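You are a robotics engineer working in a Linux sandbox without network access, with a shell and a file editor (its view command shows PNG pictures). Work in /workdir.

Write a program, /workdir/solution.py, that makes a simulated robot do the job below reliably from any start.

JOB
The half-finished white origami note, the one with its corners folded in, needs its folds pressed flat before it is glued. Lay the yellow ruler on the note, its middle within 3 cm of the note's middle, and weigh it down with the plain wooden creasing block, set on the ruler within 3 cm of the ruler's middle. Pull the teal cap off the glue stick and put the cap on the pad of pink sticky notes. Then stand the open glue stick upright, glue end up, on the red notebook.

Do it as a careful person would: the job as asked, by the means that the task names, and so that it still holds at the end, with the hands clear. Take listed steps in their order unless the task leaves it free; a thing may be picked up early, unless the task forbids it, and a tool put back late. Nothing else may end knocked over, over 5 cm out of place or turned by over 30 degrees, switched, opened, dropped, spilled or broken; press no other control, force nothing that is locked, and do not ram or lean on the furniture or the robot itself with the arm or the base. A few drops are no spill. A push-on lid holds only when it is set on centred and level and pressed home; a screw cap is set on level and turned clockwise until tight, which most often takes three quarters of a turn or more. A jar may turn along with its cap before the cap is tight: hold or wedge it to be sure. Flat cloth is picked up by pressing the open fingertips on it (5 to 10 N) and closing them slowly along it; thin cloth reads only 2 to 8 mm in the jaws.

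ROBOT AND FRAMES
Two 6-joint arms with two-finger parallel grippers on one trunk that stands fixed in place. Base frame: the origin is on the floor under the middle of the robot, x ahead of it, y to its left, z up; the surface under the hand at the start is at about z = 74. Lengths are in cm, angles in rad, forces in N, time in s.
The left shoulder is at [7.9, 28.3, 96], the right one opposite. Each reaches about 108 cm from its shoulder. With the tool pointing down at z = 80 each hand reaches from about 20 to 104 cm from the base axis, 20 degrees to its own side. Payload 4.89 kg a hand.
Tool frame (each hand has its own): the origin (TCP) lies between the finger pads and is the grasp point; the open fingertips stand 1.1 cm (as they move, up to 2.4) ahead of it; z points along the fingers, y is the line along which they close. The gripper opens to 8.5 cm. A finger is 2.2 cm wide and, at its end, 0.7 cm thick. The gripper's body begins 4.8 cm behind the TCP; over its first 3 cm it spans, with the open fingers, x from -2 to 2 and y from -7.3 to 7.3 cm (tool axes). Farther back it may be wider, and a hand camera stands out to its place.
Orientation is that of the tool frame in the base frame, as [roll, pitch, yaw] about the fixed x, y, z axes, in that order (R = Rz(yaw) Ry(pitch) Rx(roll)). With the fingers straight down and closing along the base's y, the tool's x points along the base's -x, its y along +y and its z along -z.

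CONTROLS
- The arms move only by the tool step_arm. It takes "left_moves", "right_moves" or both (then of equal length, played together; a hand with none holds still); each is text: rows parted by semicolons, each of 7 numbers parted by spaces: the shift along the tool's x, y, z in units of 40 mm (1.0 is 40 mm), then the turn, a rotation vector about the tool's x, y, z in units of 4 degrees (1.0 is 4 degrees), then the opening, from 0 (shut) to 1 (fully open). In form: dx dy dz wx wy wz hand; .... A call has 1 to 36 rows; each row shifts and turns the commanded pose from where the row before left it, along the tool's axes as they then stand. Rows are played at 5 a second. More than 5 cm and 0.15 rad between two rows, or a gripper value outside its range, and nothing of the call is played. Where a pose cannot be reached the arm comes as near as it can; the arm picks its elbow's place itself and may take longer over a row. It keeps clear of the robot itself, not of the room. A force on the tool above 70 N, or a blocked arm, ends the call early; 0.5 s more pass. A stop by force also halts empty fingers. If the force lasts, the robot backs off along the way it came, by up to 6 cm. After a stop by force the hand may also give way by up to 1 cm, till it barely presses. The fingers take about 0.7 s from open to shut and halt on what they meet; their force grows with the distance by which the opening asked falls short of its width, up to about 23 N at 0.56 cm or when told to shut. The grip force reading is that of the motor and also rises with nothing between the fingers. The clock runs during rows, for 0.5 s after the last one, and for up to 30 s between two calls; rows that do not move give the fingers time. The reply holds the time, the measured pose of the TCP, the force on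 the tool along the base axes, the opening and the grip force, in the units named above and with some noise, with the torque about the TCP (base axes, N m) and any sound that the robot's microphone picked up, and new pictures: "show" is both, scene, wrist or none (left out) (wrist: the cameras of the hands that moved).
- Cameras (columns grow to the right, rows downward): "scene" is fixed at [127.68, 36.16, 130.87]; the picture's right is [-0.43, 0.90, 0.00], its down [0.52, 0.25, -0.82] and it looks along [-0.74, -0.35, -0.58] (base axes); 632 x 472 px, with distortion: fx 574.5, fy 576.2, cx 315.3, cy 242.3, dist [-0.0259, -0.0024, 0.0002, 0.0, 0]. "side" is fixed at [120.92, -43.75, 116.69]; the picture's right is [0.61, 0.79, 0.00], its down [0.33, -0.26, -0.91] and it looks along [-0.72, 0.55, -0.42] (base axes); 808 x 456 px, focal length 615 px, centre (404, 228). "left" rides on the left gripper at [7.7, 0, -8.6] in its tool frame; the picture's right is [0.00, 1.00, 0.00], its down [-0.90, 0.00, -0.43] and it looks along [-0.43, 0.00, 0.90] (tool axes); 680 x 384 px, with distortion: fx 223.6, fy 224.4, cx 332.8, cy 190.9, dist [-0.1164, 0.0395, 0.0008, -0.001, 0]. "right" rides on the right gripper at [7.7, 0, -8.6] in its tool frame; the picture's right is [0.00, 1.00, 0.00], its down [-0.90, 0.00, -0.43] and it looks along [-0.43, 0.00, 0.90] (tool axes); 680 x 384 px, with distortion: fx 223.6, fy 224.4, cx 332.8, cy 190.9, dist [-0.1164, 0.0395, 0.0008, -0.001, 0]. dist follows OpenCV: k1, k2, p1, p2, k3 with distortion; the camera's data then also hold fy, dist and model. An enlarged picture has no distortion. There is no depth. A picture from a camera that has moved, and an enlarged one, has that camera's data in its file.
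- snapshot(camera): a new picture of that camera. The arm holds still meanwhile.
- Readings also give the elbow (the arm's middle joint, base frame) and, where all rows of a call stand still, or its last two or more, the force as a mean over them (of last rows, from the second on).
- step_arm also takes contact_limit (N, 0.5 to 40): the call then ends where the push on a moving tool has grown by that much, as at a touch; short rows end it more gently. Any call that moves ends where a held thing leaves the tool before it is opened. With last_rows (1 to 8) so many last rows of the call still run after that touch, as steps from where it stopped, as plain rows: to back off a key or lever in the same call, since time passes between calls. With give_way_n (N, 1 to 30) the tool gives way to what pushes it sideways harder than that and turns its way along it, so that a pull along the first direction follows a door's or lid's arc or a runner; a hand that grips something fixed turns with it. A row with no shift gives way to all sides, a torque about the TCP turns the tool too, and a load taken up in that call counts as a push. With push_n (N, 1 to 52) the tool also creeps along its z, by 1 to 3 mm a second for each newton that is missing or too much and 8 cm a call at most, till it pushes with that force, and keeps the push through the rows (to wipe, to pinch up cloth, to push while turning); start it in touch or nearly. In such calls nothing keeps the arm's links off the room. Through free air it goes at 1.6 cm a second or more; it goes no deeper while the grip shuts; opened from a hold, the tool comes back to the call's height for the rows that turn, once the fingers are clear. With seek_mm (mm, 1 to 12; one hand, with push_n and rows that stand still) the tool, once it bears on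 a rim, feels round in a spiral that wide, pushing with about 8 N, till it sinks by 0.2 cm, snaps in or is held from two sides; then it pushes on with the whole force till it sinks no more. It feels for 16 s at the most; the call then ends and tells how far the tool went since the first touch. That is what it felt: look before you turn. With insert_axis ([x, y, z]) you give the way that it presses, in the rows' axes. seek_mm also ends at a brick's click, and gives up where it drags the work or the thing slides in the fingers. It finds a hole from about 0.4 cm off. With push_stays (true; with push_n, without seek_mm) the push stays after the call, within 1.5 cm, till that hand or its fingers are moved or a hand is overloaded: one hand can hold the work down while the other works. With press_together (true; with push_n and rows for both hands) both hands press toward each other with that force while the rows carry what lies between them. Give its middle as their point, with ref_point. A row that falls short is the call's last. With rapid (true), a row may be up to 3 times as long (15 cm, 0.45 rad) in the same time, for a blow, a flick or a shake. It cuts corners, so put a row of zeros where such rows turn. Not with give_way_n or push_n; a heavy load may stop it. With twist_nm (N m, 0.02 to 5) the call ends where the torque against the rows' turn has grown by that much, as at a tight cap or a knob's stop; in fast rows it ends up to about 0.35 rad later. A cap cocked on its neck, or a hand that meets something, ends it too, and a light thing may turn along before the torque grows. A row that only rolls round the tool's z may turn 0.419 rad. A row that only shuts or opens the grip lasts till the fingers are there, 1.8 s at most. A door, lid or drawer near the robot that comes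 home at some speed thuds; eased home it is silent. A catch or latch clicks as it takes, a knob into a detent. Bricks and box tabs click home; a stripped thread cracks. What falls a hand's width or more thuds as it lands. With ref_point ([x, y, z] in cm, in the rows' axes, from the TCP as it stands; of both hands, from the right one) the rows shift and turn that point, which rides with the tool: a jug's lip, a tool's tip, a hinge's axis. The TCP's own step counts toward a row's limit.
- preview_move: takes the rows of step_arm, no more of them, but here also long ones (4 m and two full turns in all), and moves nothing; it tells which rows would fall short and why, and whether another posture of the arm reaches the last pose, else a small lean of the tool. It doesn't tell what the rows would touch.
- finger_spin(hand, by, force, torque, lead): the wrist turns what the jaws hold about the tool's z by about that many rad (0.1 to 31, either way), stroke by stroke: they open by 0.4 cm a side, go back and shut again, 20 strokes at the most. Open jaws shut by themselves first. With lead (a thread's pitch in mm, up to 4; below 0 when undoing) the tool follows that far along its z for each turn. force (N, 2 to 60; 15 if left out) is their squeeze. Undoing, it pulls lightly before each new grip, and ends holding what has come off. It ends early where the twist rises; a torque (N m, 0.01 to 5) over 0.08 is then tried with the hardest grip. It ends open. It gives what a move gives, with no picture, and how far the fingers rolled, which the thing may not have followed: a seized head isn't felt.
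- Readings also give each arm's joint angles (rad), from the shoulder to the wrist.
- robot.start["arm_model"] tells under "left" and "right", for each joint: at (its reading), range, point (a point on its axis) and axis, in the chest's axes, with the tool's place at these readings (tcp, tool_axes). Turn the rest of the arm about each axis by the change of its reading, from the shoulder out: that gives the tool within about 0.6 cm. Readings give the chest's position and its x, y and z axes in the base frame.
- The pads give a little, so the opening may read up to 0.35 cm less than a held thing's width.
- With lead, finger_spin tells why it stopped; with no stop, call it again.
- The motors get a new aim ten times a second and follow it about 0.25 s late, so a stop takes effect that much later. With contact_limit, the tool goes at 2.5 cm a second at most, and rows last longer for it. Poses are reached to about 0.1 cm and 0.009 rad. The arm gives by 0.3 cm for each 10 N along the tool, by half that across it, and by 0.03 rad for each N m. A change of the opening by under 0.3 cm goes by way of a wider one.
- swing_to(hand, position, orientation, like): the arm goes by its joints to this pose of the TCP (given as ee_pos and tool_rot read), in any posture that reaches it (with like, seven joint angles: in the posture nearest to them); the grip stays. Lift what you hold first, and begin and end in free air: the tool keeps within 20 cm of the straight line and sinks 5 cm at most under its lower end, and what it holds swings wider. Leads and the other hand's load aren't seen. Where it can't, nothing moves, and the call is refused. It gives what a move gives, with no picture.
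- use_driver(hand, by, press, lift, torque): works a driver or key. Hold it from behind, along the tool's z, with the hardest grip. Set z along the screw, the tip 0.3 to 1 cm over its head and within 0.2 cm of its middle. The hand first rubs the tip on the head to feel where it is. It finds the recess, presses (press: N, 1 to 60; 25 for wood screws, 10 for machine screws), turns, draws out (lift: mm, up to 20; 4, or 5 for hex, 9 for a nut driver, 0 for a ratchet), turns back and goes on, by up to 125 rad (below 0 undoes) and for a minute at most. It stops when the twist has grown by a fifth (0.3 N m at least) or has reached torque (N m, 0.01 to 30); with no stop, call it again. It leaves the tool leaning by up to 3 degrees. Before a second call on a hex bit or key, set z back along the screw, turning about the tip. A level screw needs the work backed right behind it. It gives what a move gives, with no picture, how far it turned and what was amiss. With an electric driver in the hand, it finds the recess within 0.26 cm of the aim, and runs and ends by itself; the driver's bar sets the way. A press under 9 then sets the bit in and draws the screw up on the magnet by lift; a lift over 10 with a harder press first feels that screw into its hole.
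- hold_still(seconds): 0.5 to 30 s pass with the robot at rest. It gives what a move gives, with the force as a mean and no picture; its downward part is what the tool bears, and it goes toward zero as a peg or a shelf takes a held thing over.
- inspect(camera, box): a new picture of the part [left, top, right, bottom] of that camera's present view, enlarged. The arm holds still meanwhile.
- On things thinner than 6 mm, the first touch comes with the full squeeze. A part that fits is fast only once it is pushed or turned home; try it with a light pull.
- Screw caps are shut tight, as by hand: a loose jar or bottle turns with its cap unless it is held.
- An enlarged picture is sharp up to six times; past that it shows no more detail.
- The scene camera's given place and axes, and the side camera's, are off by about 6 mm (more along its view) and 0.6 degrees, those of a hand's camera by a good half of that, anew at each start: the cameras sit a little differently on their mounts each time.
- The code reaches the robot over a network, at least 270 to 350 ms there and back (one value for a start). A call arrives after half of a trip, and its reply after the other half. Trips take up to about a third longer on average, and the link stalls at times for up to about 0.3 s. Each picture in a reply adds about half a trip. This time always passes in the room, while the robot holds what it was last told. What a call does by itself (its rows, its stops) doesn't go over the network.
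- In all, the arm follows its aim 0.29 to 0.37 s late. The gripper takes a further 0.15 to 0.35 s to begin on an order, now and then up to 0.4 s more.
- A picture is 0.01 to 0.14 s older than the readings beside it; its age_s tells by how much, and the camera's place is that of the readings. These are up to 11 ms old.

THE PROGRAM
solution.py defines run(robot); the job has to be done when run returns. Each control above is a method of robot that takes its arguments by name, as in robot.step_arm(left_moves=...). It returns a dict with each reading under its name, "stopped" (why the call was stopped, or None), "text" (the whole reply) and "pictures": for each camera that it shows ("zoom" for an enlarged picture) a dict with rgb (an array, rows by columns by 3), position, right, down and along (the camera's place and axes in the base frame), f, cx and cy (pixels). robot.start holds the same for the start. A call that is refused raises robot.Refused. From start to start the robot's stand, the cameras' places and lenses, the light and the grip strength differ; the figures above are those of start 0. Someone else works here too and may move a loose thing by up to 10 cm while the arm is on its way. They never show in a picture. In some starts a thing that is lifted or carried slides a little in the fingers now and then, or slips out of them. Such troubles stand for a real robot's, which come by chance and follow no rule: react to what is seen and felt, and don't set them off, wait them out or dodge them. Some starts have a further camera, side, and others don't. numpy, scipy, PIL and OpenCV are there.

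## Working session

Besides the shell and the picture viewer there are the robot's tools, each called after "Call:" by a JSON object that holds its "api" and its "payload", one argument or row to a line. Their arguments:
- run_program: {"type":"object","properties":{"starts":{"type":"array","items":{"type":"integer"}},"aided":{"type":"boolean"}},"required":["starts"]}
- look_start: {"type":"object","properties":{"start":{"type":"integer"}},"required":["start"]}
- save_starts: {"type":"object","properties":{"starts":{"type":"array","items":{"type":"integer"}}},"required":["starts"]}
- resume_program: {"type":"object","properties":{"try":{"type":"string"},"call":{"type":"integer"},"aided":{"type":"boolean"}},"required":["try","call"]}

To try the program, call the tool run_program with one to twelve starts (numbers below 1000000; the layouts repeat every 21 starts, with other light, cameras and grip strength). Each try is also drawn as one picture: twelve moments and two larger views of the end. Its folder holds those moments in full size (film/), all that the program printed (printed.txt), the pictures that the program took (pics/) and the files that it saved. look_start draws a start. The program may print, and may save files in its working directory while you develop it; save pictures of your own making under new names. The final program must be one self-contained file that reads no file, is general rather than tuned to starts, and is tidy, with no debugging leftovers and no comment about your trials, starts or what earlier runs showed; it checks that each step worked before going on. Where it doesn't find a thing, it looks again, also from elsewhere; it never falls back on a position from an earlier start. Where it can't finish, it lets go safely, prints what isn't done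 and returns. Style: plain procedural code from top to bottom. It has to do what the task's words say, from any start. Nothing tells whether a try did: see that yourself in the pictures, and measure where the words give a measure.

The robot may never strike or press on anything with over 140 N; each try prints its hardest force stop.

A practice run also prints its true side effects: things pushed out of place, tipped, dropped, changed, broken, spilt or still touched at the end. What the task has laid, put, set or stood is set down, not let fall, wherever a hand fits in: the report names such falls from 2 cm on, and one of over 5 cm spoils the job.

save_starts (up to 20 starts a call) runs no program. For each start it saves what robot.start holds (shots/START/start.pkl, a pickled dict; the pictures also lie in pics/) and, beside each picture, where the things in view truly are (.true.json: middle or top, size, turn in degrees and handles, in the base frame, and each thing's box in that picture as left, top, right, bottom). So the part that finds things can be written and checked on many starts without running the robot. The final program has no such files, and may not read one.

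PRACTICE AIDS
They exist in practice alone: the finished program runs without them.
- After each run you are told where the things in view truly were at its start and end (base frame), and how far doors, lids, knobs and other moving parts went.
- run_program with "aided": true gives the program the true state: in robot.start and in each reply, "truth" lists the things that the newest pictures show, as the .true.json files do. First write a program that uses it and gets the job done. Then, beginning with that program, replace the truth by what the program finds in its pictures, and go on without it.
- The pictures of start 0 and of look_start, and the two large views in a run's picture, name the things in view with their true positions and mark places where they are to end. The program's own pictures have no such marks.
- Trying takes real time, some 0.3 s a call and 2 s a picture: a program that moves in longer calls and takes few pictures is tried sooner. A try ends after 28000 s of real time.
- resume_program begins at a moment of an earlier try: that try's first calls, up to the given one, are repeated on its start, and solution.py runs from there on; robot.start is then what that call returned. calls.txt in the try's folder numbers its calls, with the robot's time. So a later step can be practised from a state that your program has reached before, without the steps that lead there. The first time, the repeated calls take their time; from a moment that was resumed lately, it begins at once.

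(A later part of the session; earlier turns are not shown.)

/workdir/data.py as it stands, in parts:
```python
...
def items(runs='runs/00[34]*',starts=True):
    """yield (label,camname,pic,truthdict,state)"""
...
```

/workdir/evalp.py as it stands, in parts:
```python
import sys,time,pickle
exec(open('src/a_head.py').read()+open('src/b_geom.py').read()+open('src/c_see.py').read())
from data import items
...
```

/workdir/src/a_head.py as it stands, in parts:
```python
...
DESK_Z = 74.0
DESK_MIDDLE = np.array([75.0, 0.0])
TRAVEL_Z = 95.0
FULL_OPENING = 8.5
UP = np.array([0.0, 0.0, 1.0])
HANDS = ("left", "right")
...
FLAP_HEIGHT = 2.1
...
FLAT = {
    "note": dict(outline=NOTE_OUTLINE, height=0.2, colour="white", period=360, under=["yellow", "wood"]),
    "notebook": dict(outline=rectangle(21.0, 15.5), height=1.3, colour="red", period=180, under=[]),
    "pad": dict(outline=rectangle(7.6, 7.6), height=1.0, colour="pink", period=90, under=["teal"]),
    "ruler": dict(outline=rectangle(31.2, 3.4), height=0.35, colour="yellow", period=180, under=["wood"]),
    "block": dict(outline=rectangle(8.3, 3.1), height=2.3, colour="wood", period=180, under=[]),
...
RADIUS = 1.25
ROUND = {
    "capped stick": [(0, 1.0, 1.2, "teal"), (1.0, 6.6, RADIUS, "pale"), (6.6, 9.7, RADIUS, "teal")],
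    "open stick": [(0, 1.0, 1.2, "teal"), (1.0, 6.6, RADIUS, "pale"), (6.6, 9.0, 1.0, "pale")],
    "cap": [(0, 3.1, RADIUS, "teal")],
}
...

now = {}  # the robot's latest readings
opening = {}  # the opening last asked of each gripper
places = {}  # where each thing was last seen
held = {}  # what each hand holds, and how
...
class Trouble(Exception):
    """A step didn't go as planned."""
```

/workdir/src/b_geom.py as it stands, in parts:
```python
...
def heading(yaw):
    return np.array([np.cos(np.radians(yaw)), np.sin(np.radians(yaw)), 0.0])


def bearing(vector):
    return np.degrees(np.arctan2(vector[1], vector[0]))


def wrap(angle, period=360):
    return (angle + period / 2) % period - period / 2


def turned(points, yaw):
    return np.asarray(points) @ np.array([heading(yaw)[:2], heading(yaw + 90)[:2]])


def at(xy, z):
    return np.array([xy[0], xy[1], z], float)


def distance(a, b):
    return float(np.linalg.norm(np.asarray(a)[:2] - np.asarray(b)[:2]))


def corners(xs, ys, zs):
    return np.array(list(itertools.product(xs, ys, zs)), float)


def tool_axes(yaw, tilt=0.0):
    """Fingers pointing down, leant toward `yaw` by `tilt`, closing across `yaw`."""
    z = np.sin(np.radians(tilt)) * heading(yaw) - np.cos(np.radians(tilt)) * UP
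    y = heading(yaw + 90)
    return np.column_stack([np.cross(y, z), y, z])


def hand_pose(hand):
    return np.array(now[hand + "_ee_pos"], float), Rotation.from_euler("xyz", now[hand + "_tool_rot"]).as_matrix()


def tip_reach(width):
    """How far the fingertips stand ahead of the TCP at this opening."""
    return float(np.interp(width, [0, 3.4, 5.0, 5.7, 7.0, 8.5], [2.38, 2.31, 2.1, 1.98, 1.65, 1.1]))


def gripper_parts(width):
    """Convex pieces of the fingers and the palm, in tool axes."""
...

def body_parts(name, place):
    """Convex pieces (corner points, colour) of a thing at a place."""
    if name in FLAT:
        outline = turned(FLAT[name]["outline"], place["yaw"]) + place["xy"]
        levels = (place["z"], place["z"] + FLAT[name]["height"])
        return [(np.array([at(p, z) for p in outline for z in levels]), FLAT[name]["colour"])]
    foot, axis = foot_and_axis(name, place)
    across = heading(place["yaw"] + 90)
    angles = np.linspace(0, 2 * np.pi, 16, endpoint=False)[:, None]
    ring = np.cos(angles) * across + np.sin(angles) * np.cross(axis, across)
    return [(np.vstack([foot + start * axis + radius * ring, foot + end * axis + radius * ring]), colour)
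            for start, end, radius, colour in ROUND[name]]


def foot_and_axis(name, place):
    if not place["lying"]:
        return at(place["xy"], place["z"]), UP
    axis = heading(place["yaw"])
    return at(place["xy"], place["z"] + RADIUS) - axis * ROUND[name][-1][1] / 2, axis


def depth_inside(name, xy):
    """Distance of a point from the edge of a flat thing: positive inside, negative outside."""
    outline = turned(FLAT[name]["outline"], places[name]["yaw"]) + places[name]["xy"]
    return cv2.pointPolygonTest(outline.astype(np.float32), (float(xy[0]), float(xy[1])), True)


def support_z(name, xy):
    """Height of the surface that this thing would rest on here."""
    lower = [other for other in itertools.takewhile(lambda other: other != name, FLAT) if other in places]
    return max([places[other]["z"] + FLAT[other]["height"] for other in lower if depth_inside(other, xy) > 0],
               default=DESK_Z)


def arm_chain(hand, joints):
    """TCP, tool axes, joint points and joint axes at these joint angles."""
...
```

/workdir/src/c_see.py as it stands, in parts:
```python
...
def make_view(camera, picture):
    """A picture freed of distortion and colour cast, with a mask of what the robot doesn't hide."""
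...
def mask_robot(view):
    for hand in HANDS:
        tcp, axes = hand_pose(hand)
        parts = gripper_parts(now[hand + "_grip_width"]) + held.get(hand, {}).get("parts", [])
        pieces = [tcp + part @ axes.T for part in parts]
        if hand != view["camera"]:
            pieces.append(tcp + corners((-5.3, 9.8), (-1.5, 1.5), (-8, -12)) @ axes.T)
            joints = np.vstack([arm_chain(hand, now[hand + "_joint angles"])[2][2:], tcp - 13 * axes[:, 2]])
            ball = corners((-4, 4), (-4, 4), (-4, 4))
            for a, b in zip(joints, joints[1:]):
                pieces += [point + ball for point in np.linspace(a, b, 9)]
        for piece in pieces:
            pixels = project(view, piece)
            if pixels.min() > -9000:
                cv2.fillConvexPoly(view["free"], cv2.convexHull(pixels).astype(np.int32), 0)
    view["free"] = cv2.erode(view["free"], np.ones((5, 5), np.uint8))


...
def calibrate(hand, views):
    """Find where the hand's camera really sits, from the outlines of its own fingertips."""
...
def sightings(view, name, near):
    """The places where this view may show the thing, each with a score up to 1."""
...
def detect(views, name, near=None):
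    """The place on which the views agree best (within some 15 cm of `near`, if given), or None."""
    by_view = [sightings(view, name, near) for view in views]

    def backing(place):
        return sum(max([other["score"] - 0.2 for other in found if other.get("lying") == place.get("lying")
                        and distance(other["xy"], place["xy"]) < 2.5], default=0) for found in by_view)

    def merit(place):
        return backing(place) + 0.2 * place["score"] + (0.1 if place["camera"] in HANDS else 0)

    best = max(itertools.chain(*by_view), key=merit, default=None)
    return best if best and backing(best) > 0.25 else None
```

```bash
cd /workdir; python3 - <<'E'
s=open('src/b_geom.py').read()
s=s.replace('''def tip_reach(width):''','''def stance(hand):
    """The hand's present pose."""
    tcp, axes = hand_pose(hand)
    yaw = wrap(bearing(axes[:, 1]) - 90)
    return np.append(tcp, [yaw, np.degrees(np.arctan2(axes[:, 2] @ heading(yaw), -axes[2, 2]))])


def pose_for(point, yaw, tilt, offset):
    """The pose that brings `offset` (in tool axes) to `point`."""
    return np.append(point - tool_axes(yaw, tilt) @ offset, [wrap(yaw), tilt])


def in_base(pose, points):
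    return pose[:3] + points @ tool_axes(*pose[3:]).T


def shifted(pose, shift):
    return pose + np.append(shift, [0, 0])


def backed(pose, length):
    return shifted(pose, -length * tool_axes(*pose[3:])[:, 2])


def at_height(pose, z):
    return shifted(pose, (z - pose[2]) * UP)


def tip_reach(width):''')
s=s.replace('''def body_parts(name, place):''','''def wrist_parts():
    """Convex pieces of the hand's camera, its plug and the gripper's body, in tool axes."""
    return [corners((6.6, 9.8), (-1.4, 1.4), (-8.1, -11.3)), corners((-5.3, -3.1), (-1.3, 1.3), (-8.3, -12.1)),
            corners((-3.7, 3.7), (-3.7, 3.7), (-9.8, -20))]


def footprint(name, place):
    return (turned(FLAT[name]["outline"], place["yaw"]) + place["xy"]).astype(np.float32)


def body_parts(name, place):''')
s=s.replace('''        outline = turned(FLAT[name]["outline"], place["yaw"]) + place["xy"]
        levels''','''        levels''').replace("for p in outline for z in levels]), FLAT[name][\"colour\"])]","for p in footprint(name, place) for z in levels]), FLAT[name][\"colour\"])]")
s=s.replace('''    outline = turned(FLAT[name]["outline"], places[name]["yaw"]) + places[name]["xy"]
    return cv2.pointPolygonTest(outline.astype(np.float32), (float(xy[0]), float(xy[1])), True)''','''    return cv2.pointPolygonTest(footprint(name, places[name]), (float(xy[0]), float(xy[1])), True)''')
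open('src/b_geom.py','w').write(s)
s=open('src/c_see.py').read()
s=s.replace('''            pieces.append(tcp + corners((-5.3, 9.8), (-1.5, 1.5), (-8, -12)) @ axes.T)
''','''            pieces += [tcp + part @ axes.T for part in wrist_parts()]
''')
s=s.replace('''    return best if best and backing(best) > 0.25 else None
''','''    if best is None or backing(best) < (0.25 if near else 0.5):
        return None
    return dict(best, backing=backing(best))
''')
open('src/c_see.py','w').write(s)
s=open('src/a_head.py').read()
s=s.replace('''now = {}''','''STICKS = ("capped stick", "open stick")
CAP_GRIP_HEIGHT = 8.6

# Poses of the hands: out of the other one's way, and for looking over the desk.
PARKED = {"left": (60, 48, 102, 0, 0), "right": (60, -45, 102, 0, 0)}
VIEWPOINTS = [
    {"left": (74, 26, 102, 0, 0), "right": (80, -12, 102, 0, 0)},
    {"left": (62, 36, 100, -25, 5), "right": (64, -14, 100, 25, 5)},
    {"left": (86, 18, 98, -15, 10), "right": (86, -24, 98, 15, 10)},
]
EASY_YAW = {"left": -35, "right": 20}

now = {}''')
open('src/a_head.py','w').write(s)
E
cat > src/d_plan.py <<'E'


# ---------------------------------------------------------------- planning

def reachable(hand, pose, spare=0.7):
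    """Whether the arm gets to this pose, and `spare` farther out."""
    model = now["arm_model"][hand]
    joints, goal = np.array(model["at"], float), pose[:3] + spare * heading(EASY_YAW[hand])
    for _ in range(80):
        tcp, axes, points, spins = arm_chain(hand, joints)
        miss = np.append(goal - tcp, 30 * Rotation.from_matrix(tool_axes(*pose[3:]) @ axes.T).as_rotvec())
        if np.linalg.norm(miss) < 0.1:
            return abs(pose[3]) < 170
        slopes = np.vstack([np.cross(spins, tcp - points).T, 30 * spins.T]) * (np.ptp(model["range"], axis=1) > 0)
        change = np.linalg.solve(slopes.T @ slopes + np.eye(len(joints)), slopes.T @ miss)
        joints = np.clip(joints + change * 0.3 / max(0.3, np.abs(change).max()), *np.transpose(model["range"]))
    return False


def hand_cloud(hand, width):
    """Points all over the hand and what it holds, in tool axes."""
    parts = gripper_parts(width) + wrist_parts() + held.get(hand, {}).get("parts", [])
    points = np.vstack([np.linspace(a, b, int(np.linalg.norm(a - b)) + 2)
                        for part in parts for a, b in itertools.combinations(part, 2)])
    return points[np.unique(np.round(points / 0.5), axis=0, return_index=True)[1]]


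def obstacles(hand, ignore=()):
    """Face planes of the things on the desk and of the other hand."""
    other = HANDS[hand == "left"]
    parts = gripper_parts(now[other + "_grip_width"]) + wrist_parts() + held.get(other, {}).get("parts", [])
    bodies = [in_base(stance(other), part) for part in parts]
    for name in set(places) - set(ignore) - {thing["name"] for thing in held.values()}:
        body = np.vstack([points for points, _ in body_parts(name, places[name])])
        bodies.append(np.vstack([body, body + FLAP_HEIGHT * UP]) if name == "note" else body)
    return [ConvexHull(body).equations for body in bodies]


def clearance(cloud, poses, bodies):
    """Least distance of the cloud from the bodies over these poses."""
    points = np.vstack([in_base(pose, cloud) for pose in poses])
    return min((points @ planes[:, :3].T + planes[:, 3]).max(1).min() for planes in bodies)


def best_way(hand, ways, width, ignore=(), spare=0.7):
    """Of (cost, pose) pairs, the cheapest within reach, counting lack of room as a cost; or None."""
    cloud, bodies = hand_cloud(hand, width), obstacles(hand, ignore)
    best = None
    for cost, pose in sorted(ways, key=lambda way: way[0]):
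        if best and cost >= best[0]:
            break
        cost += 8 * max(0, 0.7 - clearance(cloud, [backed(pose, length) for length in (0, 2, 5)], bodies))
        if (not best or cost < best[0]) and reachable(hand, pose, spare):
            best = cost, pose
    return best


def jaw_for(name):
    return 5.6 if name == "ruler" else 7.0


def best_grip(hand, name):
    """The best (cost, pose) at which this hand can close on a thing, or None."""
    place = places[name]
    base, along = at(place["xy"], place["z"]), heading(place["yaw"])
    lengthwise = (place["yaw"], place["yaw"] + 180)
    # Each way: cost, point on the thing, yaw, tilt, and how far ahead of the TCP that point lies.
    if name == "ruler":
        ways = [(abs(shift) / 3, base + shift * along, yaw, 0, 2.3) for shift in range(-12, 13, 3) for yaw in lengthwise]
    elif name == "block":
        ways = [(tilt / 10, base + 1.7 * UP, yaw, tilt, 1.4) for tilt in (0, 20, 35) for yaw in lengthwise]
    elif not place["lying"]:
        height, tilt = (2.0, 38) if name == "cap" else (2.5, 45)
        ways = [(0, base + height * UP, EASY_YAW[hand] + turn, tilt, 1.15) for turn in range(-90, 91, 15)]
    elif name == "cap":
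        ways = [(turn % 180 / 90, base + RADIUS * UP, place["yaw"] + turn, 38, 1.8) for turn in range(0, 360, 90)]
    else:
        point = foot_and_axis(name, place)[0] + 3.5 * along
        ways = [(0, point, place["yaw"], -45, 1.92)]
        ways += [(6 + tilt / 20, point, yaw, tilt, 1.92) for tilt in (0, 25, 45) for yaw in lengthwise]
    ways = [(cost + abs(wrap(yaw) - EASY_YAW[hand]) / 100, pose_for(point, yaw, tilt, depth * UP))
            for cost, point, yaw, tilt, depth in ways]
    return best_way(hand, ways, jaw_for(name), ignore=[name, "note"])


def ways_onto(hand, target):
    """Poses, with their costs, at which the held thing stands on a flat thing."""
    thing, place = held[hand], places[target]
    top = at(place["xy"], place["z"] + FLAT[target]["height"])
    if thing["name"] in FLAT:
        ways = [(0, top, place["yaw"] - thing["turn"] + half) for half in (0, 180)]
    else:
        room = FLAT[target]["outline"][:, 1].max() - 2
        ways = [(shift, top - shift * heading(EASY_YAW[hand]), EASY_YAW[hand] + turn)
                for shift in (0, room / 2, room) for turn in range(-90, 91, 15)]
    return [(cost + abs(wrap(yaw) - EASY_YAW[hand]) / 100, pose_for(point, yaw, thing["tilt"], thing["base"]))
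            for cost, point, yaw in ways]


def ways_onto_desk(hand, yaws):
    """Poses, with their costs, at which the held thing stands on bare desk among the flat things."""
    thing = held[hand]
    area = cv2.convexHull(np.vstack([footprint(name, places[name]) for name in FLAT]))
    ways = []
    for spot in itertools.product(*[np.arange(-20, 21, 2.0) + middle for middle in DESK_MIDDLE]):
        room = -max(depth_inside(name, spot) for name in FLAT)
        if room > 2.5 and cv2.pointPolygonTest(area, spot, False) > 0:
            cost = distance(spot, places[thing["name"]]["xy"]) / 10 + max(0, 6 - room) / 2
            ways += [(cost + abs(wrap(yaw) - stance(hand)[3]) / 200,
                      pose_for(at(spot, DESK_Z), yaw, thing["tilt"], thing["base"])) for yaw in yaws]
    return ways


def cap_grip(stick_pose):
    """The right hand's pose on the cap, facing the left hand that holds the stick at `stick_pose`."""
    foot = in_base(stick_pose, held["left"]["base"])
    return pose_for(at(foot, DESK_Z + CAP_GRIP_HEIGHT), stick_pose[3] + 180, 38, 1.2 * UP)
E
cat > src/e_move.py <<'E'


# ---------------------------------------------------------------- moving

def play(robot, hand, rows, **options):
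    """Play rows on one arm. Tells whether they ended at a touch."""
    text = "; ".join(" ".join(f"{value:.4f}" for value in row) for row in rows)
    now.update(robot.step_arm(**{hand + "_moves": text}, **options))
    stopped = now["stopped"] or ""
    slipped = "left the tool" in stopped
    if hand in held and (slipped or now[hand + "_grip_width"] < held[hand]["width"] - 0.7):
        raise Trouble(f"the {held[hand]['name']} slipped from the fingers")
    touched = "as much as was asked" in stopped
    if stopped and not slipped and not touched:
        raise Trouble(f"the {hand} arm was stopped: {stopped}")
    return touched


def rows_to(hand, pose, step):
    """Rows that lead straight to a pose, at most `step` long and 6 degrees each."""
    start, (tcp, axes) = stance(hand), hand_pose(hand)
    askew = Rotation.from_matrix(tool_axes(*start[3:]).T @ axes).as_rotvec()
    angle = np.linalg.norm(pose[3:] - start[3:]) + np.degrees(np.linalg.norm(askew))
    count = int(max(np.linalg.norm(pose[:3] - tcp) / step, angle / min(6, 3 * step))) + 1
    rows = []
    for share in np.arange(1, count + 1) / count:
        point = start + share * (pose - start)
        next_axes = tool_axes(*point[3:]) @ Rotation.from_rotvec((1 - share) * askew).as_matrix()
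        turn = np.degrees(Rotation.from_matrix(axes.T @ next_axes).as_rotvec())
        rows.append([*(point[:3] - tcp) @ axes / 4, *turn / 4, opening[hand] / FULL_OPENING])
        tcp, axes = point[:3], next_axes
    return rows


def move(robot, hand, pose, step=4.0, touch=None, within=0.2):
    """Go straight to a pose, or till the push has grown by `touch` newtons. Tells whether it touched."""
    options = dict(contact_limit=touch) if touch else {}
    for _ in range(4):
        miss = pose - stance(hand)
        if np.linalg.norm(miss[:3]) < within and np.linalg.norm(miss[3:]) < 1:
            break
        if play(robot, hand, rows_to(hand, pose, step)[:36], **options):
            return True
    return False


def travel(robot, hand, pose, within=0.3):
    """Go to a pose, over the top of everything unless it is close by."""
    pose, start = np.array(pose, float), stance(hand)
    if distance(start, pose) > 8 or np.abs(pose - start)[3:].max() > 20:
        for waypoint in (start, pose):
            move(robot, hand, at_height(waypoint, max(waypoint[2], TRAVEL_Z)), within=3)
    move(robot, hand, pose, within=within)


def set_jaws(robot, hand, *widths):
    """Take the fingers through these openings, one after the other."""
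    opening[hand] = widths[-1]
    play(robot, hand, [[0] * 6 + [width / FULL_OPENING] for width in (*widths, widths[-1])])


def look(robot, *hands):
    """Fresh views from these hands and from the scene camera."""
    still = {hand + "_moves": f"0 0 0 0 0 0 {opening[hand] / FULL_OPENING:.4f}" for hand in hands}
    now.update(robot.step_arm(**still, show="both"))
    return [make_view(camera, now["pictures"][camera]) for camera in (*hands, "scene")]


def change_between(name, before, after):
    """How far the ends of a thing lie apart between two sightings."""
    if before.get("lying") != after.get("lying"):
        return np.inf
    period = FLAT[name]["period"] if name in FLAT else 360
    turn = abs(wrap(before["yaw"] - after["yaw"], period)) if before.get("lying", True) else 0
    return max(distance(before["xy"], after["xy"]), turn / 10)


def make_room(robot, hand):
    other = HANDS[hand == "left"]
    travel(robot, other, PARKED[other], within=3)


def close_on(robot, hand, name):
    """Shut the fingers gently on a thing and note how it sits in them."""
    set_jaws(robot, hand, *[width for width in (4.2, 3.6, 3.0, 2.4, 0) if width < opening[hand]])
    width, pose = now[hand + "_grip_width"], stance(hand)
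    if not 1.8 < width < 3.9:
        raise Trouble(f"the fingers missed the {name}")
    place, axes = places[name], tool_axes(*pose[3:])
    place["xy"] = place["xy"] - (place["xy"] - pose[:2]) @ axes[:2, 1] * axes[:2, 1]
    turn = 90 * round((place["yaw"] - pose[3]) / 90)
    place["yaw"] = pose[3] + turn
    held[hand] = dict(name=name, width=width, turn=turn, tilt=round(pose[4]),
                      base=(at(place["xy"], place["z"]) - pose[:3]) @ axes,
                      parts=[(points - pose[:3]) @ axes for points, _ in body_parts(name, place)])


def take(robot, hand, name):
    """Close in on a thing, looking at it on the way till it is where it was last seen, and grip it."""
    make_room(robot, hand)
    set_jaws(robot, hand, jaw_for(name))
    stand_off, confirmed = 14, False
    for _ in range(8):
        way = best_grip(hand, name)
        if way is None:
            raise Trouble(f"the {name} is out of reach")
        if confirmed:
            break
        travel(robot, hand, backed(way[1], stand_off))
        seen = detect(look(robot, hand), name, places[name])
        if seen is None:
            raise Trouble(f"the {name} isn't where it was")
        change, places[name] = change_between(name, places[name], seen), seen
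        confirmed = stand_off == 7 and change < 0.8 and seen["camera"] == hand
        if change > 2:
            move(robot, hand, backed(way[1], 14), within=1)
        stand_off = 14 if change > 2 else 7
    else:
        raise Trouble(f"no steady sight of the {name}")
    pose = way[1]
    travel(robot, hand, backed(pose, 7))
    places[name]["camera"] = None
    if move(robot, hand, backed(pose, 1.0 if name == "ruler" else 0), step=1.0, touch=5):
        raise Trouble(f"the fingers met something beside the {name}")
    if name == "ruler":
        # The fingertips come forward as they shut: feel for the surface and leave room for that.
        move(robot, hand, backed(pose, -1.5), step=0.2, touch=3)
        move(robot, hand, backed(stance(hand), tip_reach(3.4) - tip_reach(opening[hand])), within=0.1)
    close_on(robot, hand, name)


def carry(robot, hand, way):
    """Bring the held thing over a (cost, pose), as low as there is room for."""
    name = held[hand]["name"]
    if way is None:
        raise Trouble(f"there is no place within reach for the {name}")
    start, goal = stance(hand), way[1]
    cloud, bodies = hand_cloud(hand, held[hand]["width"]), obstacles(hand)
    level = max(goal[2] + 1.2, min(start[2] + 1.2, goal[2] + 2.5))
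    while level < TRAVEL_Z and clearance(
            cloud, np.linspace(at_height(start, level), at_height(goal, level), 20), bodies) < 0.8:
        level += 0.5
    move(robot, hand, at_height(start, level), step=0.7, within=0.4)
    move(robot, hand, at_height(goal, level), step=1.5)


def lower(robot, hand):
    """Lower the hand till what it holds bears on something."""
    if not move(robot, hand, shifted(stance(hand), -12 * UP), step=0.25, touch=3):
        raise Trouble("there is no surface under the hand")


def release(robot, hand):
    """Open the fingers a little and draw them straight back."""
    thing, width = held.pop(hand, None), now[hand + "_grip_width"]
    if thing:
        base = in_base(stance(hand), thing["base"])
        places[thing["name"]].update(xy=base[:2], z=support_z(thing["name"], base), camera=None)
    if width > 0.2 and opening[hand] < width - 0.2:
        # Opening wide on paper would drag it along.
        gaps = (0.6,) if thing and thing["name"] == "ruler" else (0.6, 1.2, 2.0)
        set_jaws(robot, hand, *[min(width + gap, FULL_OPENING) for gap in gaps])
    if stance(hand)[2] < TRAVEL_Z - 5:
        move(robot, hand, backed(stance(hand), 9), step=1.2, within=1)


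def put(robot, hand, target):
    """Carry the held thing to a flat thing, follow that if it has been moved, and set it down there."""
    for _ in range(4):
        carry(robot, hand, best_way(hand, ways_onto(hand, target), held[hand]["width"] + 2, [target, "note"]))
        seen = detect(look(robot, hand), target, places[target])
        if seen is None or distance(seen["xy"], places[target]["xy"]) < (1.2 if seen["camera"] == hand else 2.5):
            break
        places[target] = seen
    lower(robot, hand)
    release(robot, hand)


def put_aside(robot, hand, yaws):
    """Set the held thing down on bare desk, with the hand at one of these yaws."""
    carry(robot, hand, best_way(hand, ways_onto_desk(hand, yaws), jaw_for(held[hand]["name"]), spare=3))
    lower(robot, hand)
    release(robot, hand)


def let_go(robot):
    """After a trouble: set down whatever is still in the fingers and back away from it."""
    for hand in HANDS:
        if hand in held:
            held[hand]["width"] = 0
        for action in (lower, release) if opening[hand] == 0 and now[hand + "_grip_width"] > 0.2 else (release,):
            try:
                action(robot, hand)
            except (Trouble, robot.Refused) as trouble:
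                print(f"While letting go: {trouble}")
E
cat > src/f_job.py <<'E'


# ---------------------------------------------------------------- the job

def stick_name():
    return "open stick" if "open stick" in places else "capped stick"


def note_cap_off(xy):
    """From here on the glue stick is two things."""
    places["open stick"] = places.pop("capped stick")
    places["cap"] = dict(xy=np.array(xy[:2]), yaw=0.0, z=DESK_Z, lying=False, camera=None)


def calibrate_cameras(robot):
    start = {hand: make_view(hand, robot.start["pictures"][hand]) for hand in HANDS}
    make_view("scene", robot.start["pictures"]["scene"])
    for hand in HANDS:
        travel(robot, hand, VIEWPOINTS[0][hand], within=3)
    for view in look(robot, *HANDS)[:2]:
        calibrate(view["camera"], [start[view["camera"]], view])


def survey(robot):
    """Look over the desk, from one viewpoint after another, till every thing has been seen."""
    missing = [*FLAT, stick_name()] + ["cap"] * ("cap" in places)
    for viewpoint in VIEWPOINTS:
        for hand in HANDS:
            travel(robot, hand, viewpoint[hand], within=3)
        views = look(robot, *HANDS)
        for name in list(missing):
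            near = places.get(name)
            seen = detect(views, name, near) or near and detect(views, name)
            if name == "capped stick" and near and near.get("pulled"):
                bare = detect(views, "open stick", near)
                if bare and (not seen or bare["backing"] > seen["backing"]):
                    places[name] = bare
                    note_cap_off(bare["xy"])
                    return survey(robot)
            if seen:
                places[name] = seen
                missing.remove(name)
        if not missing:
            return
    if any(name not in places or places[name]["camera"] is None for name in missing):
        raise Trouble("not in sight: " + ", ".join(missing))


def rests_on(name, target):
    """Whether a thing has been seen sitting well on its target."""
    place = places.get(name)
    if not place or not place["camera"] or target not in places:
        return False
    if name in FLAT:
        return distance(place["xy"], places[target]["xy"]) < 2.0 and depth_inside(target, place["xy"]) > 0.6
    return depth_inside(target, place["xy"]) > 1.0 and (name == "cap" or not place["lying"])


def stand_stick_up(robot):
    """Stand a fallen glue stick on the desk or, where no hand can, lay it so that one can."""
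    name = stick_name()
    hand = min(HANDS, key=lambda hand: (best_grip(hand, name) or [np.inf])[0])
    take(robot, hand, name)
    thing, pose = held[hand], stance(hand)
    if thing["tilt"] < 0:
        thing.update(tilt=thing["tilt"] + 90,
                     base=(foot_and_axis(name, places[name])[0] - pose[:3]) @ tool_axes(*pose[3:]))
        put_aside(robot, hand, [EASY_YAW[hand] + turn for turn in (-45, 0, 45)])
    else:
        put_aside(robot, hand, [-90, 90])


def pull_cap(robot):
    """The left hand stands the stick where both hands reach and holds it; the right one pulls the cap up."""
    take(robot, "left", "capped stick")
    ways = [way for way in ways_onto_desk("left", [-90]) if reachable("right", cap_grip(way[1]), spare=3)]
    carry(robot, "left", best_way("left", ways, jaw_for("capped stick"), spare=3))
    lower(robot, "left")
    pose = cap_grip(stance("left"))
    set_jaws(robot, "right", 5.0)
    travel(robot, "right", backed(pose, 9))
    if move(robot, "right", pose, step=1.0, touch=5):
        raise Trouble("the fingers met something beside the cap")
    foot = in_base(stance("left"), held["left"]["base"])
    places["capped stick"].update(xy=foot[:2], z=DESK_Z, pulled=True)
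    set_jaws(robot, "right", 3.6, 3.0, 0)
    if not 2.1 < now["right_grip_width"] < 2.9:
        raise Trouble("the fingers missed the cap")
    cap = dict(xy=foot[:2], yaw=0.0, z=DESK_Z + ROUND["capped stick"][-1][0], lying=False)
    note_hold("right", "cap", cap)
    if move(robot, "right", shifted(stance("right"), 3.8 * UP), step=0.4, touch=35, within=0.5):
        raise Trouble("the cap doesn't come off")
    if now["left_grip_width"] < 1.8:
        held["right"]["name"] = "capped stick"
        raise Trouble("the stick came up with its cap")
    note_cap_off(foot)
    held["left"]["name"] = "open stick"
    move(robot, "right", shifted(stance("right"), -7 * heading(pose[3])), step=1.5, within=1)


def lay_ruler(robot):
    if depth_inside("ruler", places["block"]["xy"]) > -1:
        take(robot, "right", "block")
        put_aside(robot, "right", [0, 45, 90])
    else:
        take(robot, "right", "ruler")
        put(robot, "right", "note")


def set_block(robot):
    take(robot, "right", "block")
    put(robot, "right", "ruler")


def put_cap_on_pad(robot):
    if "cap" in places:
        take(robot, "right", "cap")
        put(robot, "right", "pad")
    elif places["capped stick"]["lying"]:
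        stand_stick_up(robot)
    else:
        pull_cap(robot)
        put(robot, "right", "pad")
        release(robot, "left")


def stand_stick_on_notebook(robot):
    if places["open stick"]["lying"]:
        stand_stick_up(robot)
    else:
        take(robot, "left", "open stick")
        put(robot, "left", "notebook")


STEPS = [
    ("ruler", "note", lay_ruler),
    ("block", "ruler", set_block),
    ("cap", "pad", put_cap_on_pad),
    ("open stick", "notebook", stand_stick_on_notebook),
]
ROUNDS = 16


def run(robot):
    for table in (now, places, held, gains, mount_error):
        table.clear()
    now.update(robot.start)
    opening.update({hand: FULL_OPENING for hand in HANDS})
    for rounds_left in range(ROUNDS, -1, -1):
        try:
            if not mount_error:
                calibrate_cameras(robot)
            survey(robot)
            undone = [action for name, target, action in STEPS if not rests_on(name, target)]
            if not undone or not rounds_left:
                break
            undone[0](robot)
        except (Trouble, robot.Refused) as trouble:
            print(f"Trouble: {trouble}")
            let_go(robot)
    undone = [f"the {name} is not on the {target}" for name, target, _ in STEPS if not rests_on(name, target)]
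    print("Not done: " + "; ".join(undone) if undone else "All done.")
E
python3 - <<'E'
s=open('/workdir/src/e_move.py').read()
i=s.index('def close_on');j=s.index('def take(')
s=s[:i]+'''def note_hold(hand, name, place):
    """Note how a thing sits in the fingers, which have squared it and drawn it to their middle."""
    pose = stance(hand)
    axes = tool_axes(*pose[3:])
    turn = 90 * round((place["yaw"] - pose[3]) / 90)
    place.update(xy=place["xy"] - (place["xy"] - pose[:2]) @ axes[:2, 1] * axes[:2, 1], yaw=pose[3] + turn)
    held[hand] = dict(name=name, width=now[hand + "_grip_width"], turn=turn, tilt=round(pose[4]),
                      base=(at(place["xy"], place["z"]) - pose[:3]) @ axes,
                      parts=[(points - pose[:3]) @ axes for points, _ in body_parts(name, place)])


def close_on(robot, hand, name, place):
    """Shut the fingers gently on a thing."""
    set_jaws(robot, hand, 4.2, 3.6, 3.0, 2.4, 0)
    if not 1.8 < now[hand + "_grip_width"] < 3.9:
        raise Trouble(f"the fingers missed the {name}")
    note_hold(hand, name, place)


'''+s[j:]
s=s.replace("    close_on(robot, hand, name)\n","    close_on(robot, hand, name, places[name])\n")
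s=s.replace('''    if thing:
        base =''','''    if thing and thing["name"] in places:
        base =''')
open('/workdir/src/e_move.py','w').write(s)
s=open('/workdir/src/f_job.py').read()
s=s.replace('''    set_jaws(robot, "right", 3.6, 3.0, 0)
    if not 2.1 < now["right_grip_width"] < 2.9:
        raise Trouble("the fingers missed the cap")
    cap = dict(xy=foot[:2], yaw=0.0, z=DESK_Z + ROUND["capped stick"][-1][0], lying=False)
    note_hold("right", "cap", cap)
''','''    close_on(robot, "right", "cap", dict(xy=foot[:2], yaw=0.0, z=DESK_Z + ROUND["capped stick"][-1][0], lying=False))
''')
open('/workdir/src/f_job.py','w').write(s)
E
cat > dev/logger.py <<'E'


# ---- development logging (not part of the final program)
import pickle, copy, time, traceback
np.set_printoptions(precision=2, suppress=True, linewidth=200)
LOG = open("log.txt", "w")
TRUE = {}
TNAME = {'ruler': 'ruler', 'note': 'folded note', 'block': 'creasing block', 'pad': 'sticky notes', 'notebook': 'notebook',
         'capped stick': 'glue stick', 'open stick': 'glue stick', 'cap': 'glue stick cap'}
CALLS = [0]
def log(*a):
    LOG.write(" ".join(map(str, a)) + "\n"); LOG.flush()
_print = print
def print(*a):
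    log("PRINT", *a); _print("[%d]" % CALLS[0], *a)
class Proxy:
    def __init__(self, robot):
        self.r = robot; self.start = robot.start; self.Refused = robot.Refused
    def step_arm(self, **k):
        r = self.r.step_arm(**k); CALLS[0] += 1
        if "show" in k:
            TRUE.clear(); TRUE.update({t["name"]: t for t in r.get("truth", [])})
        hs = [h for h in HANDS if h + "_moves" in k]
        keep = dict(now); now.update(r)
        log("  %d t%.1f" % (CALLS[0], r["time"]), *["%s%d %s w%.2f F%s" % (h[0].upper(), k[h + "_moves"].count(";") + 1, stance(h), r[h + "_grip_width"], r[h + "_force"]) for h in hs],
            k.get("show", ""), k.get("contact_limit", ""), (r["stopped"] or "")[:70], *[l for l in r["text"].split("\n") if "sound" in l or "short" in l or "heard" in l])
        if "show" in k:
            pickle.dump(dict(now={a: b for a, b in now.items() if a != "text"}, places=places, held=held, gains=gains, mount_error=mount_error),
                        open("look%03d.pkl" % CALLS[0], "wb"))
        now.clear(); now.update(keep)
        return r
    def __getattr__(self, n):
        return getattr(self.r, n)
_detect = detect
def detect(views, name, near=None):
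    t0 = time.process_time(); p = _detect(views, name, near); t = TRUE.get(TNAME[name])
    tr = ""
    if t:
        c = np.array(t["centre"], float)
        if name == "note" and "corners" in t:
            k = np.array(t["corners"]); c[:2] += .53 * heading(bearing(k[1] - k[0]) + 90)[:2]
        tr = "TRUE %s yaw %s tilt %s" % (c, t.get("yaw"), t.get("tilt")) + (" err %.2f" % distance(c, p["xy"]) if p else "")
    log("DET", CALLS[0], name, "near" if near else "glob", p and "%s z%.1f yaw %.0f %s %s s%.2f b%.2f" % (p["xy"], p["z"], p["yaw"], "LYING" if p.get("lying") else "", p["camera"], p["score"], p["backing"]), tr, "%.1fs" % (time.process_time() - t0))
    return p
def _wrap(n):
    f = globals()[n]
    def g(*a, **k):
        log("CALL", n, *[x for x in a[1:]]); return f(*a, **k)
    globals()[n] = g
for _n in ("take", "carry", "lower", "release", "survey", "pull_cap", "stand_stick_up", "let_go"):
    _wrap(_n)
_run = run
def run(robot):
    try:
        _run(Proxy(robot))
    except Exception:
        log(traceback.format_exc()); raise
E
cat > build.sh <<'E'
#!/bin/sh
# usage: build.sh [extra files appended]
cat src/a_head.py src/b_geom.py src/c_see.py src/d_plan.py src/e_move.py src/f_job.py "$@" > solution.py
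python3 -m py_compile solution.py && wc -l solution.py
E
chmod +x build.sh; ./build.sh dev/logger.py; python3 -m pyflakes solution.py 2>&1 | head
```

```text
1029 solution.py
python3.13: No module named pyflakes
```

```bash
cd /workdir; python3 - <<'E'
s=open('/workdir/src/f_job.py').read()
s=s.replace('''        for hand in HANDS:
            travel(robot, hand, viewpoint[hand], within=3)
''','''        for hand in HANDS:
            opening[hand] = FULL_OPENING
            travel(robot, hand, viewpoint[hand], within=3)
''')
open('/workdir/src/f_job.py','w').write(s)
E
./build.sh dev/logger.py; cat > t3.py <<'E'
import pickle,time
exec(''.join(open('src/%s.py'%f).read() for f in 'a_head b_geom c_see d_plan e_move f_job'.split()))
np.set_printoptions(precision=2,suppress=True,linewidth=170)
now.update(pickle.load(open('runs/004_start14/r001_start.pkl','rb')));opening.update(left=8.5,right=8.5)
for off in((0,0),(5,0),(5,5)):
    places.clear();held.clear()
    for n,xy,yaw in(('note',(77.1,-22),120),('notebook',(82,18),0),('pad',(95,-13),0),('ruler',(60.5,18.9),90),('block',(75,2),90),('capped stick',(88,0),0)):
        places[n]=dict(xy=np.add(xy,off)*1.,yaw=yaw,z=74.,camera='left')
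    places['capped stick']['lying']=False
    t=time.time()
    print(best_grip('right','ruler'),best_grip('right','block'),round(time.time()-t,1))
    places['ruler'].update(xy=places['note']['xy'],yaw=120,z=74.2);places['block'].update(xy=places['note']['xy'],yaw=120,z=74.6)
    w=best_grip('left','capped stick');print(w,round(time.time()-t,1))
    keep=dict(now)
    now['left_ee_pos']=w[1][:3];now['left_tool_rot']=Rotation.from_matrix(tool_axes(*w[1][3:])).as_euler('xyz');now['left_grip_width']=2.4
    note_hold('left','capped stick',places['capped stick'])
    ways = [way for way in ways_onto_desk("left", [-90]) if reachable("right", cap_grip(way[1]), spare=3)]
    print(len(ways),best_way("left", ways, 7, spare=3),round(time.time()-t,1))
    print(best_way('left',ways_onto('left','notebook'),4.4,['notebook','note']),round(time.time()-t,1))
    now.update(keep)
E
python3 t3.py
```

```text
1030 solution.py
(0.7, array([60.5, 18.9, 76.3, 90. ,  0. ])) (0.7, array([75. ,  2. , 77.1, 90. ,  0. ])) 0.1
(0.0, array([ 87.33,   0.47,  77.31, -35.  ,  45.  ])) 0.1
98 (np.float64(0.375), array([ 87.  ,   0.81,  77.31, -90.  ,  45.  ])) 1.7
(0.0, array([ 81.33,  18.47,  78.61, -35.  ,  45.  ])) 1.8
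(0.7, array([65.5, 18.9, 76.3, 90. ,  0. ])) (0.7, array([80. ,  2. , 77.1, 90. ,  0. ])) 0.1
(0.0, array([ 92.33,   0.47,  77.31, -35.  ,  45.  ])) 0.1
79 (np.float64(0.47500000000000003), array([ 91.  ,   0.81,  77.31, -90.  ,  45.  ])) 1.6
(0.0, array([ 86.33,  18.47,  78.61, -35.  ,  45.  ])) 1.7
(0.7, array([65.5, 23.9, 76.3, 90. ,  0. ])) (0.7, array([80. ,  7. , 77.1, 90. ,  0. ])) 0.1
(0.0, array([ 92.33,   5.47,  77.31, -35.  ,  45.  ])) 0.1
75 (np.float64(0.6873105625617659), array([ 89.  ,   6.81,  77.31, -90.  ,  45.  ])) 2.3
(0.0, array([ 86.33,  23.47,  78.61, -35.  ,  45.  ])) 2.4
```

```bash
cd /workdir; python3 - <<'E'
s=open('/workdir/src/d_plan.py').read()
i=s.index('def cap_grip')
s=s[:i].rstrip()+'\n'
s=s.replace('''def best_grip(''','''def cap_grip(foot, left_yaw):
    """The right hand's pose on the cap of a standing stick, facing the left hand that holds the stick."""
    return pose_for(foot + CAP_GRIP_HEIGHT * UP, left_yaw + 180, 38, 1.2 * UP)


def best_grip(''')
s=s.replace('''    elif not place["lying"]:
        height''','''    elif not place["lying"] and name == "capped stick":
        ways = [(abs(yaw + 90) / 30 if reachable("right", cap_grip(base, yaw), spare=2) else 5,
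                 base + 2.5 * UP, yaw, 45, 1.15) for yaw in range(-120, 31, 15)]
    elif not place["lying"]:
        height''')
open('/workdir/src/d_plan.py','w').write(s)
s=open('/workdir/src/e_move.py').read()
s=s.replace('''def put_aside(robot, hand, yaws):
    """Set the held thing down on bare desk, with the hand at one of these yaws."""
    carry(robot, hand, best_way(hand, ways_onto_desk(hand, yaws), jaw_for(held[hand]["name"]), spare=3))''','''def put_aside(robot, hand, yaws):
    """Set the held thing down on bare desk where both hands reach it, with the hand at one of these yaws."""
    carry(robot, hand, best_way(hand, ways_onto_desk(hand, yaws), jaw_for(held[hand]["name"]), spare=3))''')
open('/workdir/src/e_move.py','w').write(s)
s=open('/workdir/src/d_plan.py').read()
s=s.replace('''itertools.product(*[np.arange(-20, 21, 2.0) + middle for middle in DESK_MIDDLE]):''','''itertools.product(np.arange(66.0, 85, 2), np.arange(-12.0, 13, 2)):''')
open('/workdir/src/d_plan.py','w').write(s)
s=open('/workdir/src/f_job.py').read()
i=s.index('def pull_cap');j=s.index('def lay_ruler')
s=s[:i]+'''def pull_cap(robot, foot, pose):
    """While the left hand holds the stick on the desk, the right one pulls the cap straight up."""
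    set_jaws(robot, "right", 5.0)
    travel(robot, "right", backed(pose, 9))
    if move(robot, "right", pose, step=1.0, touch=5):
        raise Trouble("the fingers met something beside the cap")
    places["capped stick"]["pulled"] = True
    close_on(robot, "right", "cap", dict(xy=foot[:2], yaw=0.0, z=foot[2] + ROUND["capped stick"][-1][0], lying=False))
    if move(robot, "right", shifted(stance("right"), 3.8 * UP), step=0.4, touch=35, within=0.5):
        raise Trouble("the cap doesn't come off")
    if now["left_grip_width"] < 1.8:
        raise Trouble("the stick came up with its cap")
    note_cap_off(foot)
    held["left"]["name"] = "open stick"
    move(robot, "right", shifted(stance("right"), -7 * heading(pose[3])), step=1.5, within=1)


'''+s[j:]
s=s.replace('''        pull_cap(robot)
        put(robot, "right", "pad")
        release(robot, "left")
''','''        take(robot, "left", "capped stick")
        foot = in_base(stance("left"), held["left"]["base"])
        pose = cap_grip(foot, stance("left")[3])
        if reachable("right", pose):
            pull_cap(robot, foot, pose)
            put(robot, "right", "pad")
            release(robot, "left")
        else:
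            put_aside(robot, "left", [-90, -60])
''')
open('/workdir/src/f_job.py','w').write(s)
s=open('t3.py').read()
i=s.index('    ways = [');j=s.index("    print(best_way('left',ways_onto(")
s=s[:i]+'''    print(best_way("left", ways_onto_desk("left", [-90,-60]), 7, spare=3),all(reachable("right",cap_grip(at(p,74),-90),2) for p in((84,12),(84,-12),(66,12))),round(time.time()-t,1))\n'''+s[j:]
open('t3.py','w').write(s)
E
python3 t3.py; ./build.sh dev/logger.py
```

```text
(0.7, array([60.5, 18.9, 76.3, 90. ,  0. ])) (0.7, array([75. ,  2. , 77.1, 90. ,  0. ])) 0.1
(0.55, array([ 88.  ,   0.81,  77.31, -90.  ,  45.  ])) 0.5
(np.float64(0.4000000000000001), array([ 84.  ,   0.81,  77.31, -90.  ,  45.  ])) True 0.7
(0.0, array([ 81.33,  18.47,  78.61, -35.  ,  45.  ])) 0.7
(0.7, array([65.5, 18.9, 76.3, 90. ,  0. ])) (0.7, array([80. ,  2. , 77.1, 90. ,  0. ])) 0.1
(5.05, array([ 92.3 ,   0.41,  77.31, -30.  ,  45.  ])) 0.8
(np.float64(1.05), array([ 83.59,   0.7 ,  77.31, -60.  ,  45.  ])) True 0.9
(0.0, array([ 86.33,  18.47,  78.61, -35.  ,  45.  ])) 1.0
(0.7, array([65.5, 23.9, 76.3, 90. ,  0. ])) (0.7, array([80. ,  7. , 77.1, 90. ,  0. ])) 0.1
(5.05, array([ 92.3 ,   5.41,  77.31, -30.  ,  45.  ])) 0.8
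(np.float64(1.0555385138137416), array([ 83.59,   4.7 ,  77.31, -60.  ,  45.  ])) True 1.0
(0.0, array([ 86.33,  23.47,  78.61, -35.  ,  45.  ])) 1.1
1031 solution.py
```

Call:
{"api": "run_program", "payload": {
  "starts": [14,1,3],
  "aided": true
}}

```text
start 14: the program ran to its end; ended at 976 s after 329 calls; force stops 0; side effects: none; picture: runs/005_start14/film.png
truly, at the start (base frame, cm): ruler middle [65.5, 23.9, 74.1], turned -90.0 degrees; folded note middle [82.1, -17.0, 74.4]; creasing block middle [80.0, 7.0, 75.2], turned -90.0 degrees; glue stick middle [93.0, 5.0, 78.5], turned -90.0 degrees; notebook middle [87.0, 23.0, 74.6], turned -90.0 degrees; origami square middle [70.5, 62.0, 74.0]
truly, at the end (base frame, cm): ruler middle [81.1, -17.1, 74.2], turned 121.0 degrees; folded note middle [81.8, -17.2, 74.1]; creasing block middle [81.3, -16.8, 75.6], turned 121.0 degrees; glue stick middle [87.2, 22.4, 79.8], turned -121.0 degrees; notebook middle [87.0, 23.0, 74.6], turned -90.0 degrees; glue stick cap middle [100.6, -8.3, 76.5], turned 170.0 degrees; sticky notes middle [100.0, -8.0, 74.5], turned -90.0 degrees; pencil middle [107.9, -31.1, 82.7], turned -89.0 degrees; colored pencil middle [107.9, -31.9, 82.6], turned -90.0 degrees; colored pencil middle [107.9, -32.7, 82.7], turned -91.0 degrees; pencil pot middle [106.0, -31.9, 78.8], turned -90.0 degrees; hole punch lever middle [109.8, 35.0, 79.5], turned to -0.0 degrees (shut 0.0, open 27.0)
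truly, parts that move: hole punch lever turns from 0 (shut) to 27 (open) degrees: -0 at the start, -0 to -0 on the way, -0 at the end; crayon case lid turns from 0 (shut) to 115 (open) degrees: -0 at the start, -0 to -0 on the way, -0 at the end; embosser lever turns from 0 (shut) to 18 (open) degrees: -0 at the start, -0 to -0 on the way, -0 at the end; pencil sharpener crank turns from 0 (shut) to 360 (open) degrees: 0 at the start, 0 to 0 on the way, 0 at the end
[18] Trouble: the ruler slipped from the fingers
[44] Trouble: no steady sight of the ruler
[67] Trouble: no steady sight of the ruler
[88] Trouble: no steady sight of the ruler
[113] Trouble: no steady sight of the ruler
[135] Trouble: no steady sight of the ruler
[160] Trouble: no steady sight of the ruler
[221] Trouble: the block slipped from the fingers
[258] Trouble: the block slipped from the fingers
[329] All done.

start 1: the program ran to its end; ended at 396 s after 117 calls; force stops 0; side effects: none; picture: runs/005_start1/film.png
truly, at the start (base frame, cm): ruler middle [65.5, 18.9, 74.1], turned -90.0 degrees; folded note middle [82.1, -22.0, 74.4]; creasing block middle [80.0, 2.0, 75.2], turned -90.0 degrees; glue stick middle [93.0, 0.0, 78.5], turned -90.0 degrees; notebook middle [87.0, 18.0, 74.6], turned -90.0 degrees; glue stick cap middle [93.0, 0.0, 82.2], turned -90.0 degrees
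truly, at the end (base frame, cm): ruler middle [81.2, -22.5, 74.2], turned 120.0 degrees; folded note middle [82.1, -22.0, 74.1]; creasing block middle [81.2, -21.6, 75.6], turned 120.0 degrees; glue stick middle [88.2, 17.2, 79.8], turned -120.0 degrees; notebook middle [87.0, 18.0, 74.6], turned -90.0 degrees; glue stick cap middle [99.9, -13.2, 76.5], turned 170.0 degrees; sticky notes middle [100.0, -13.0, 74.5], turned -90.0 degrees; pencil middle [107.9, -36.1, 82.7], turned -89.0 degrees; colored pencil middle [107.9, -36.9, 82.6], turned -90.0 degrees; origami square middle [70.5, 57.0, 74.0]; colored pencil middle [107.9, -37.7, 82.7], turned -91.0 degrees; hole punch lever middle [109.8, 30.0, 79.5], turned to -0.0 degrees (shut 0.0, open 27.0); pencil pot middle [106.0, -36.9, 78.8], turned -90.0 degrees
truly, parts that move: hole punch lever turns from 0 (shut) to 27 (open) degrees: -0 at the start, -0 to -0 on the way, -0 at the end; crayon case lid turns from 0 (shut) to 115 (open) degrees: -0 at the start, -0 to -0 on the way, -0 at the end; embosser lever turns from 0 (shut) to 18 (open) degrees: -0 at the start, -0 to -0 on the way, -0 at the end; pencil sharpener crank turns from 0 (shut) to 360 (open) degrees: 0 at the start, 0 to 0 on the way, 0 at the end
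[117] All done.

start 3: the program ran to its end; ended at 337 s after 104 calls; force stops 0; side effects: none; picture: runs/005_start3/film.png
truly, at the start (base frame, cm): ruler middle [60.5, 18.9, 74.1], turned -90.0 degrees; folded note middle [77.1, -22.0, 74.4]; creasing block middle [75.0, 2.0, 75.2], turned -90.0 degrees; glue stick middle [88.0, 0.0, 78.5], turned -90.0 degrees; notebook middle [82.0, 18.0, 74.6], turned -90.0 degrees; origami square middle [65.5, 57.0, 74.0]; origami square middle [83.0, 58.5, 74.0]; hole punch lever middle [104.8, 30.0, 79.5], turned to -0.0 degrees (shut 0.0, open 27.0); glue stick cap middle [88.0, 0.0, 82.2], turned -90.0 degrees; embosser lever middle [104.4, 44.4, 78.8], turned to -0.0 degrees (shut 0.0, open 18.0); hole punch middle [103.7, 29.9, 76.2], turned -84.0 degrees
truly, at the end (base frame, cm): ruler middle [77.0, -22.2, 74.2], turned 120.0 degrees; folded note middle [77.1, -22.0, 74.1]; creasing block middle [77.1, -21.4, 75.6], turned 120.0 degrees; glue stick middle [81.9, 17.6, 79.8], turned -90.0 degrees; notebook middle [82.0, 18.0, 74.6], turned -90.0 degrees; glue stick cap middle [95.0, -13.1, 76.5], turned -159.0 degrees; sticky notes middle [95.0, -13.0, 74.5], turned -90.0 degrees; pencil middle [102.9, -36.1, 82.7], turned -89.0 degrees; hole punch lever middle [104.8, 30.0, 79.5], turned to -0.0 degrees (shut 0.0, open 27.0); colored pencil middle [102.9, -36.9, 82.6], turned -90.0 degrees; colored pencil middle [102.9, -37.7, 82.7], turned -91.0 degrees; pencil pot middle [101.0, -36.9, 78.8], turned -90.0 degrees; hole punch middle [103.7, 29.9, 76.2], turned -84.0 degrees; origami square middle [65.5, 57.0, 74.0]; embosser lever middle [104.4, 44.4, 78.8], turned to -0.0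 degrees (shut 0.0, open 18.0); origami square middle [83.0, 58.5, 74.0]
truly, parts that move: hole punch lever turns from 0 (shut) to 27 (open) degrees: -0 at the start, -0 to -0 on the way, -0 at the end; embosser lever turns from 0 (shut) to 18 (open) degrees: -0 at the start, -0 to -0 on the way, -0 at the end; crayon case lid turns from 0 (shut) to 115 (open) degrees: -0 at the start, -0 to -0 on the way, -0 at the end; pencil sharpener crank turns from 0 (shut) to 360 (open) degrees: 0 at the start, 0 to 0 on the way, 0 at the end
[104] All done.
```

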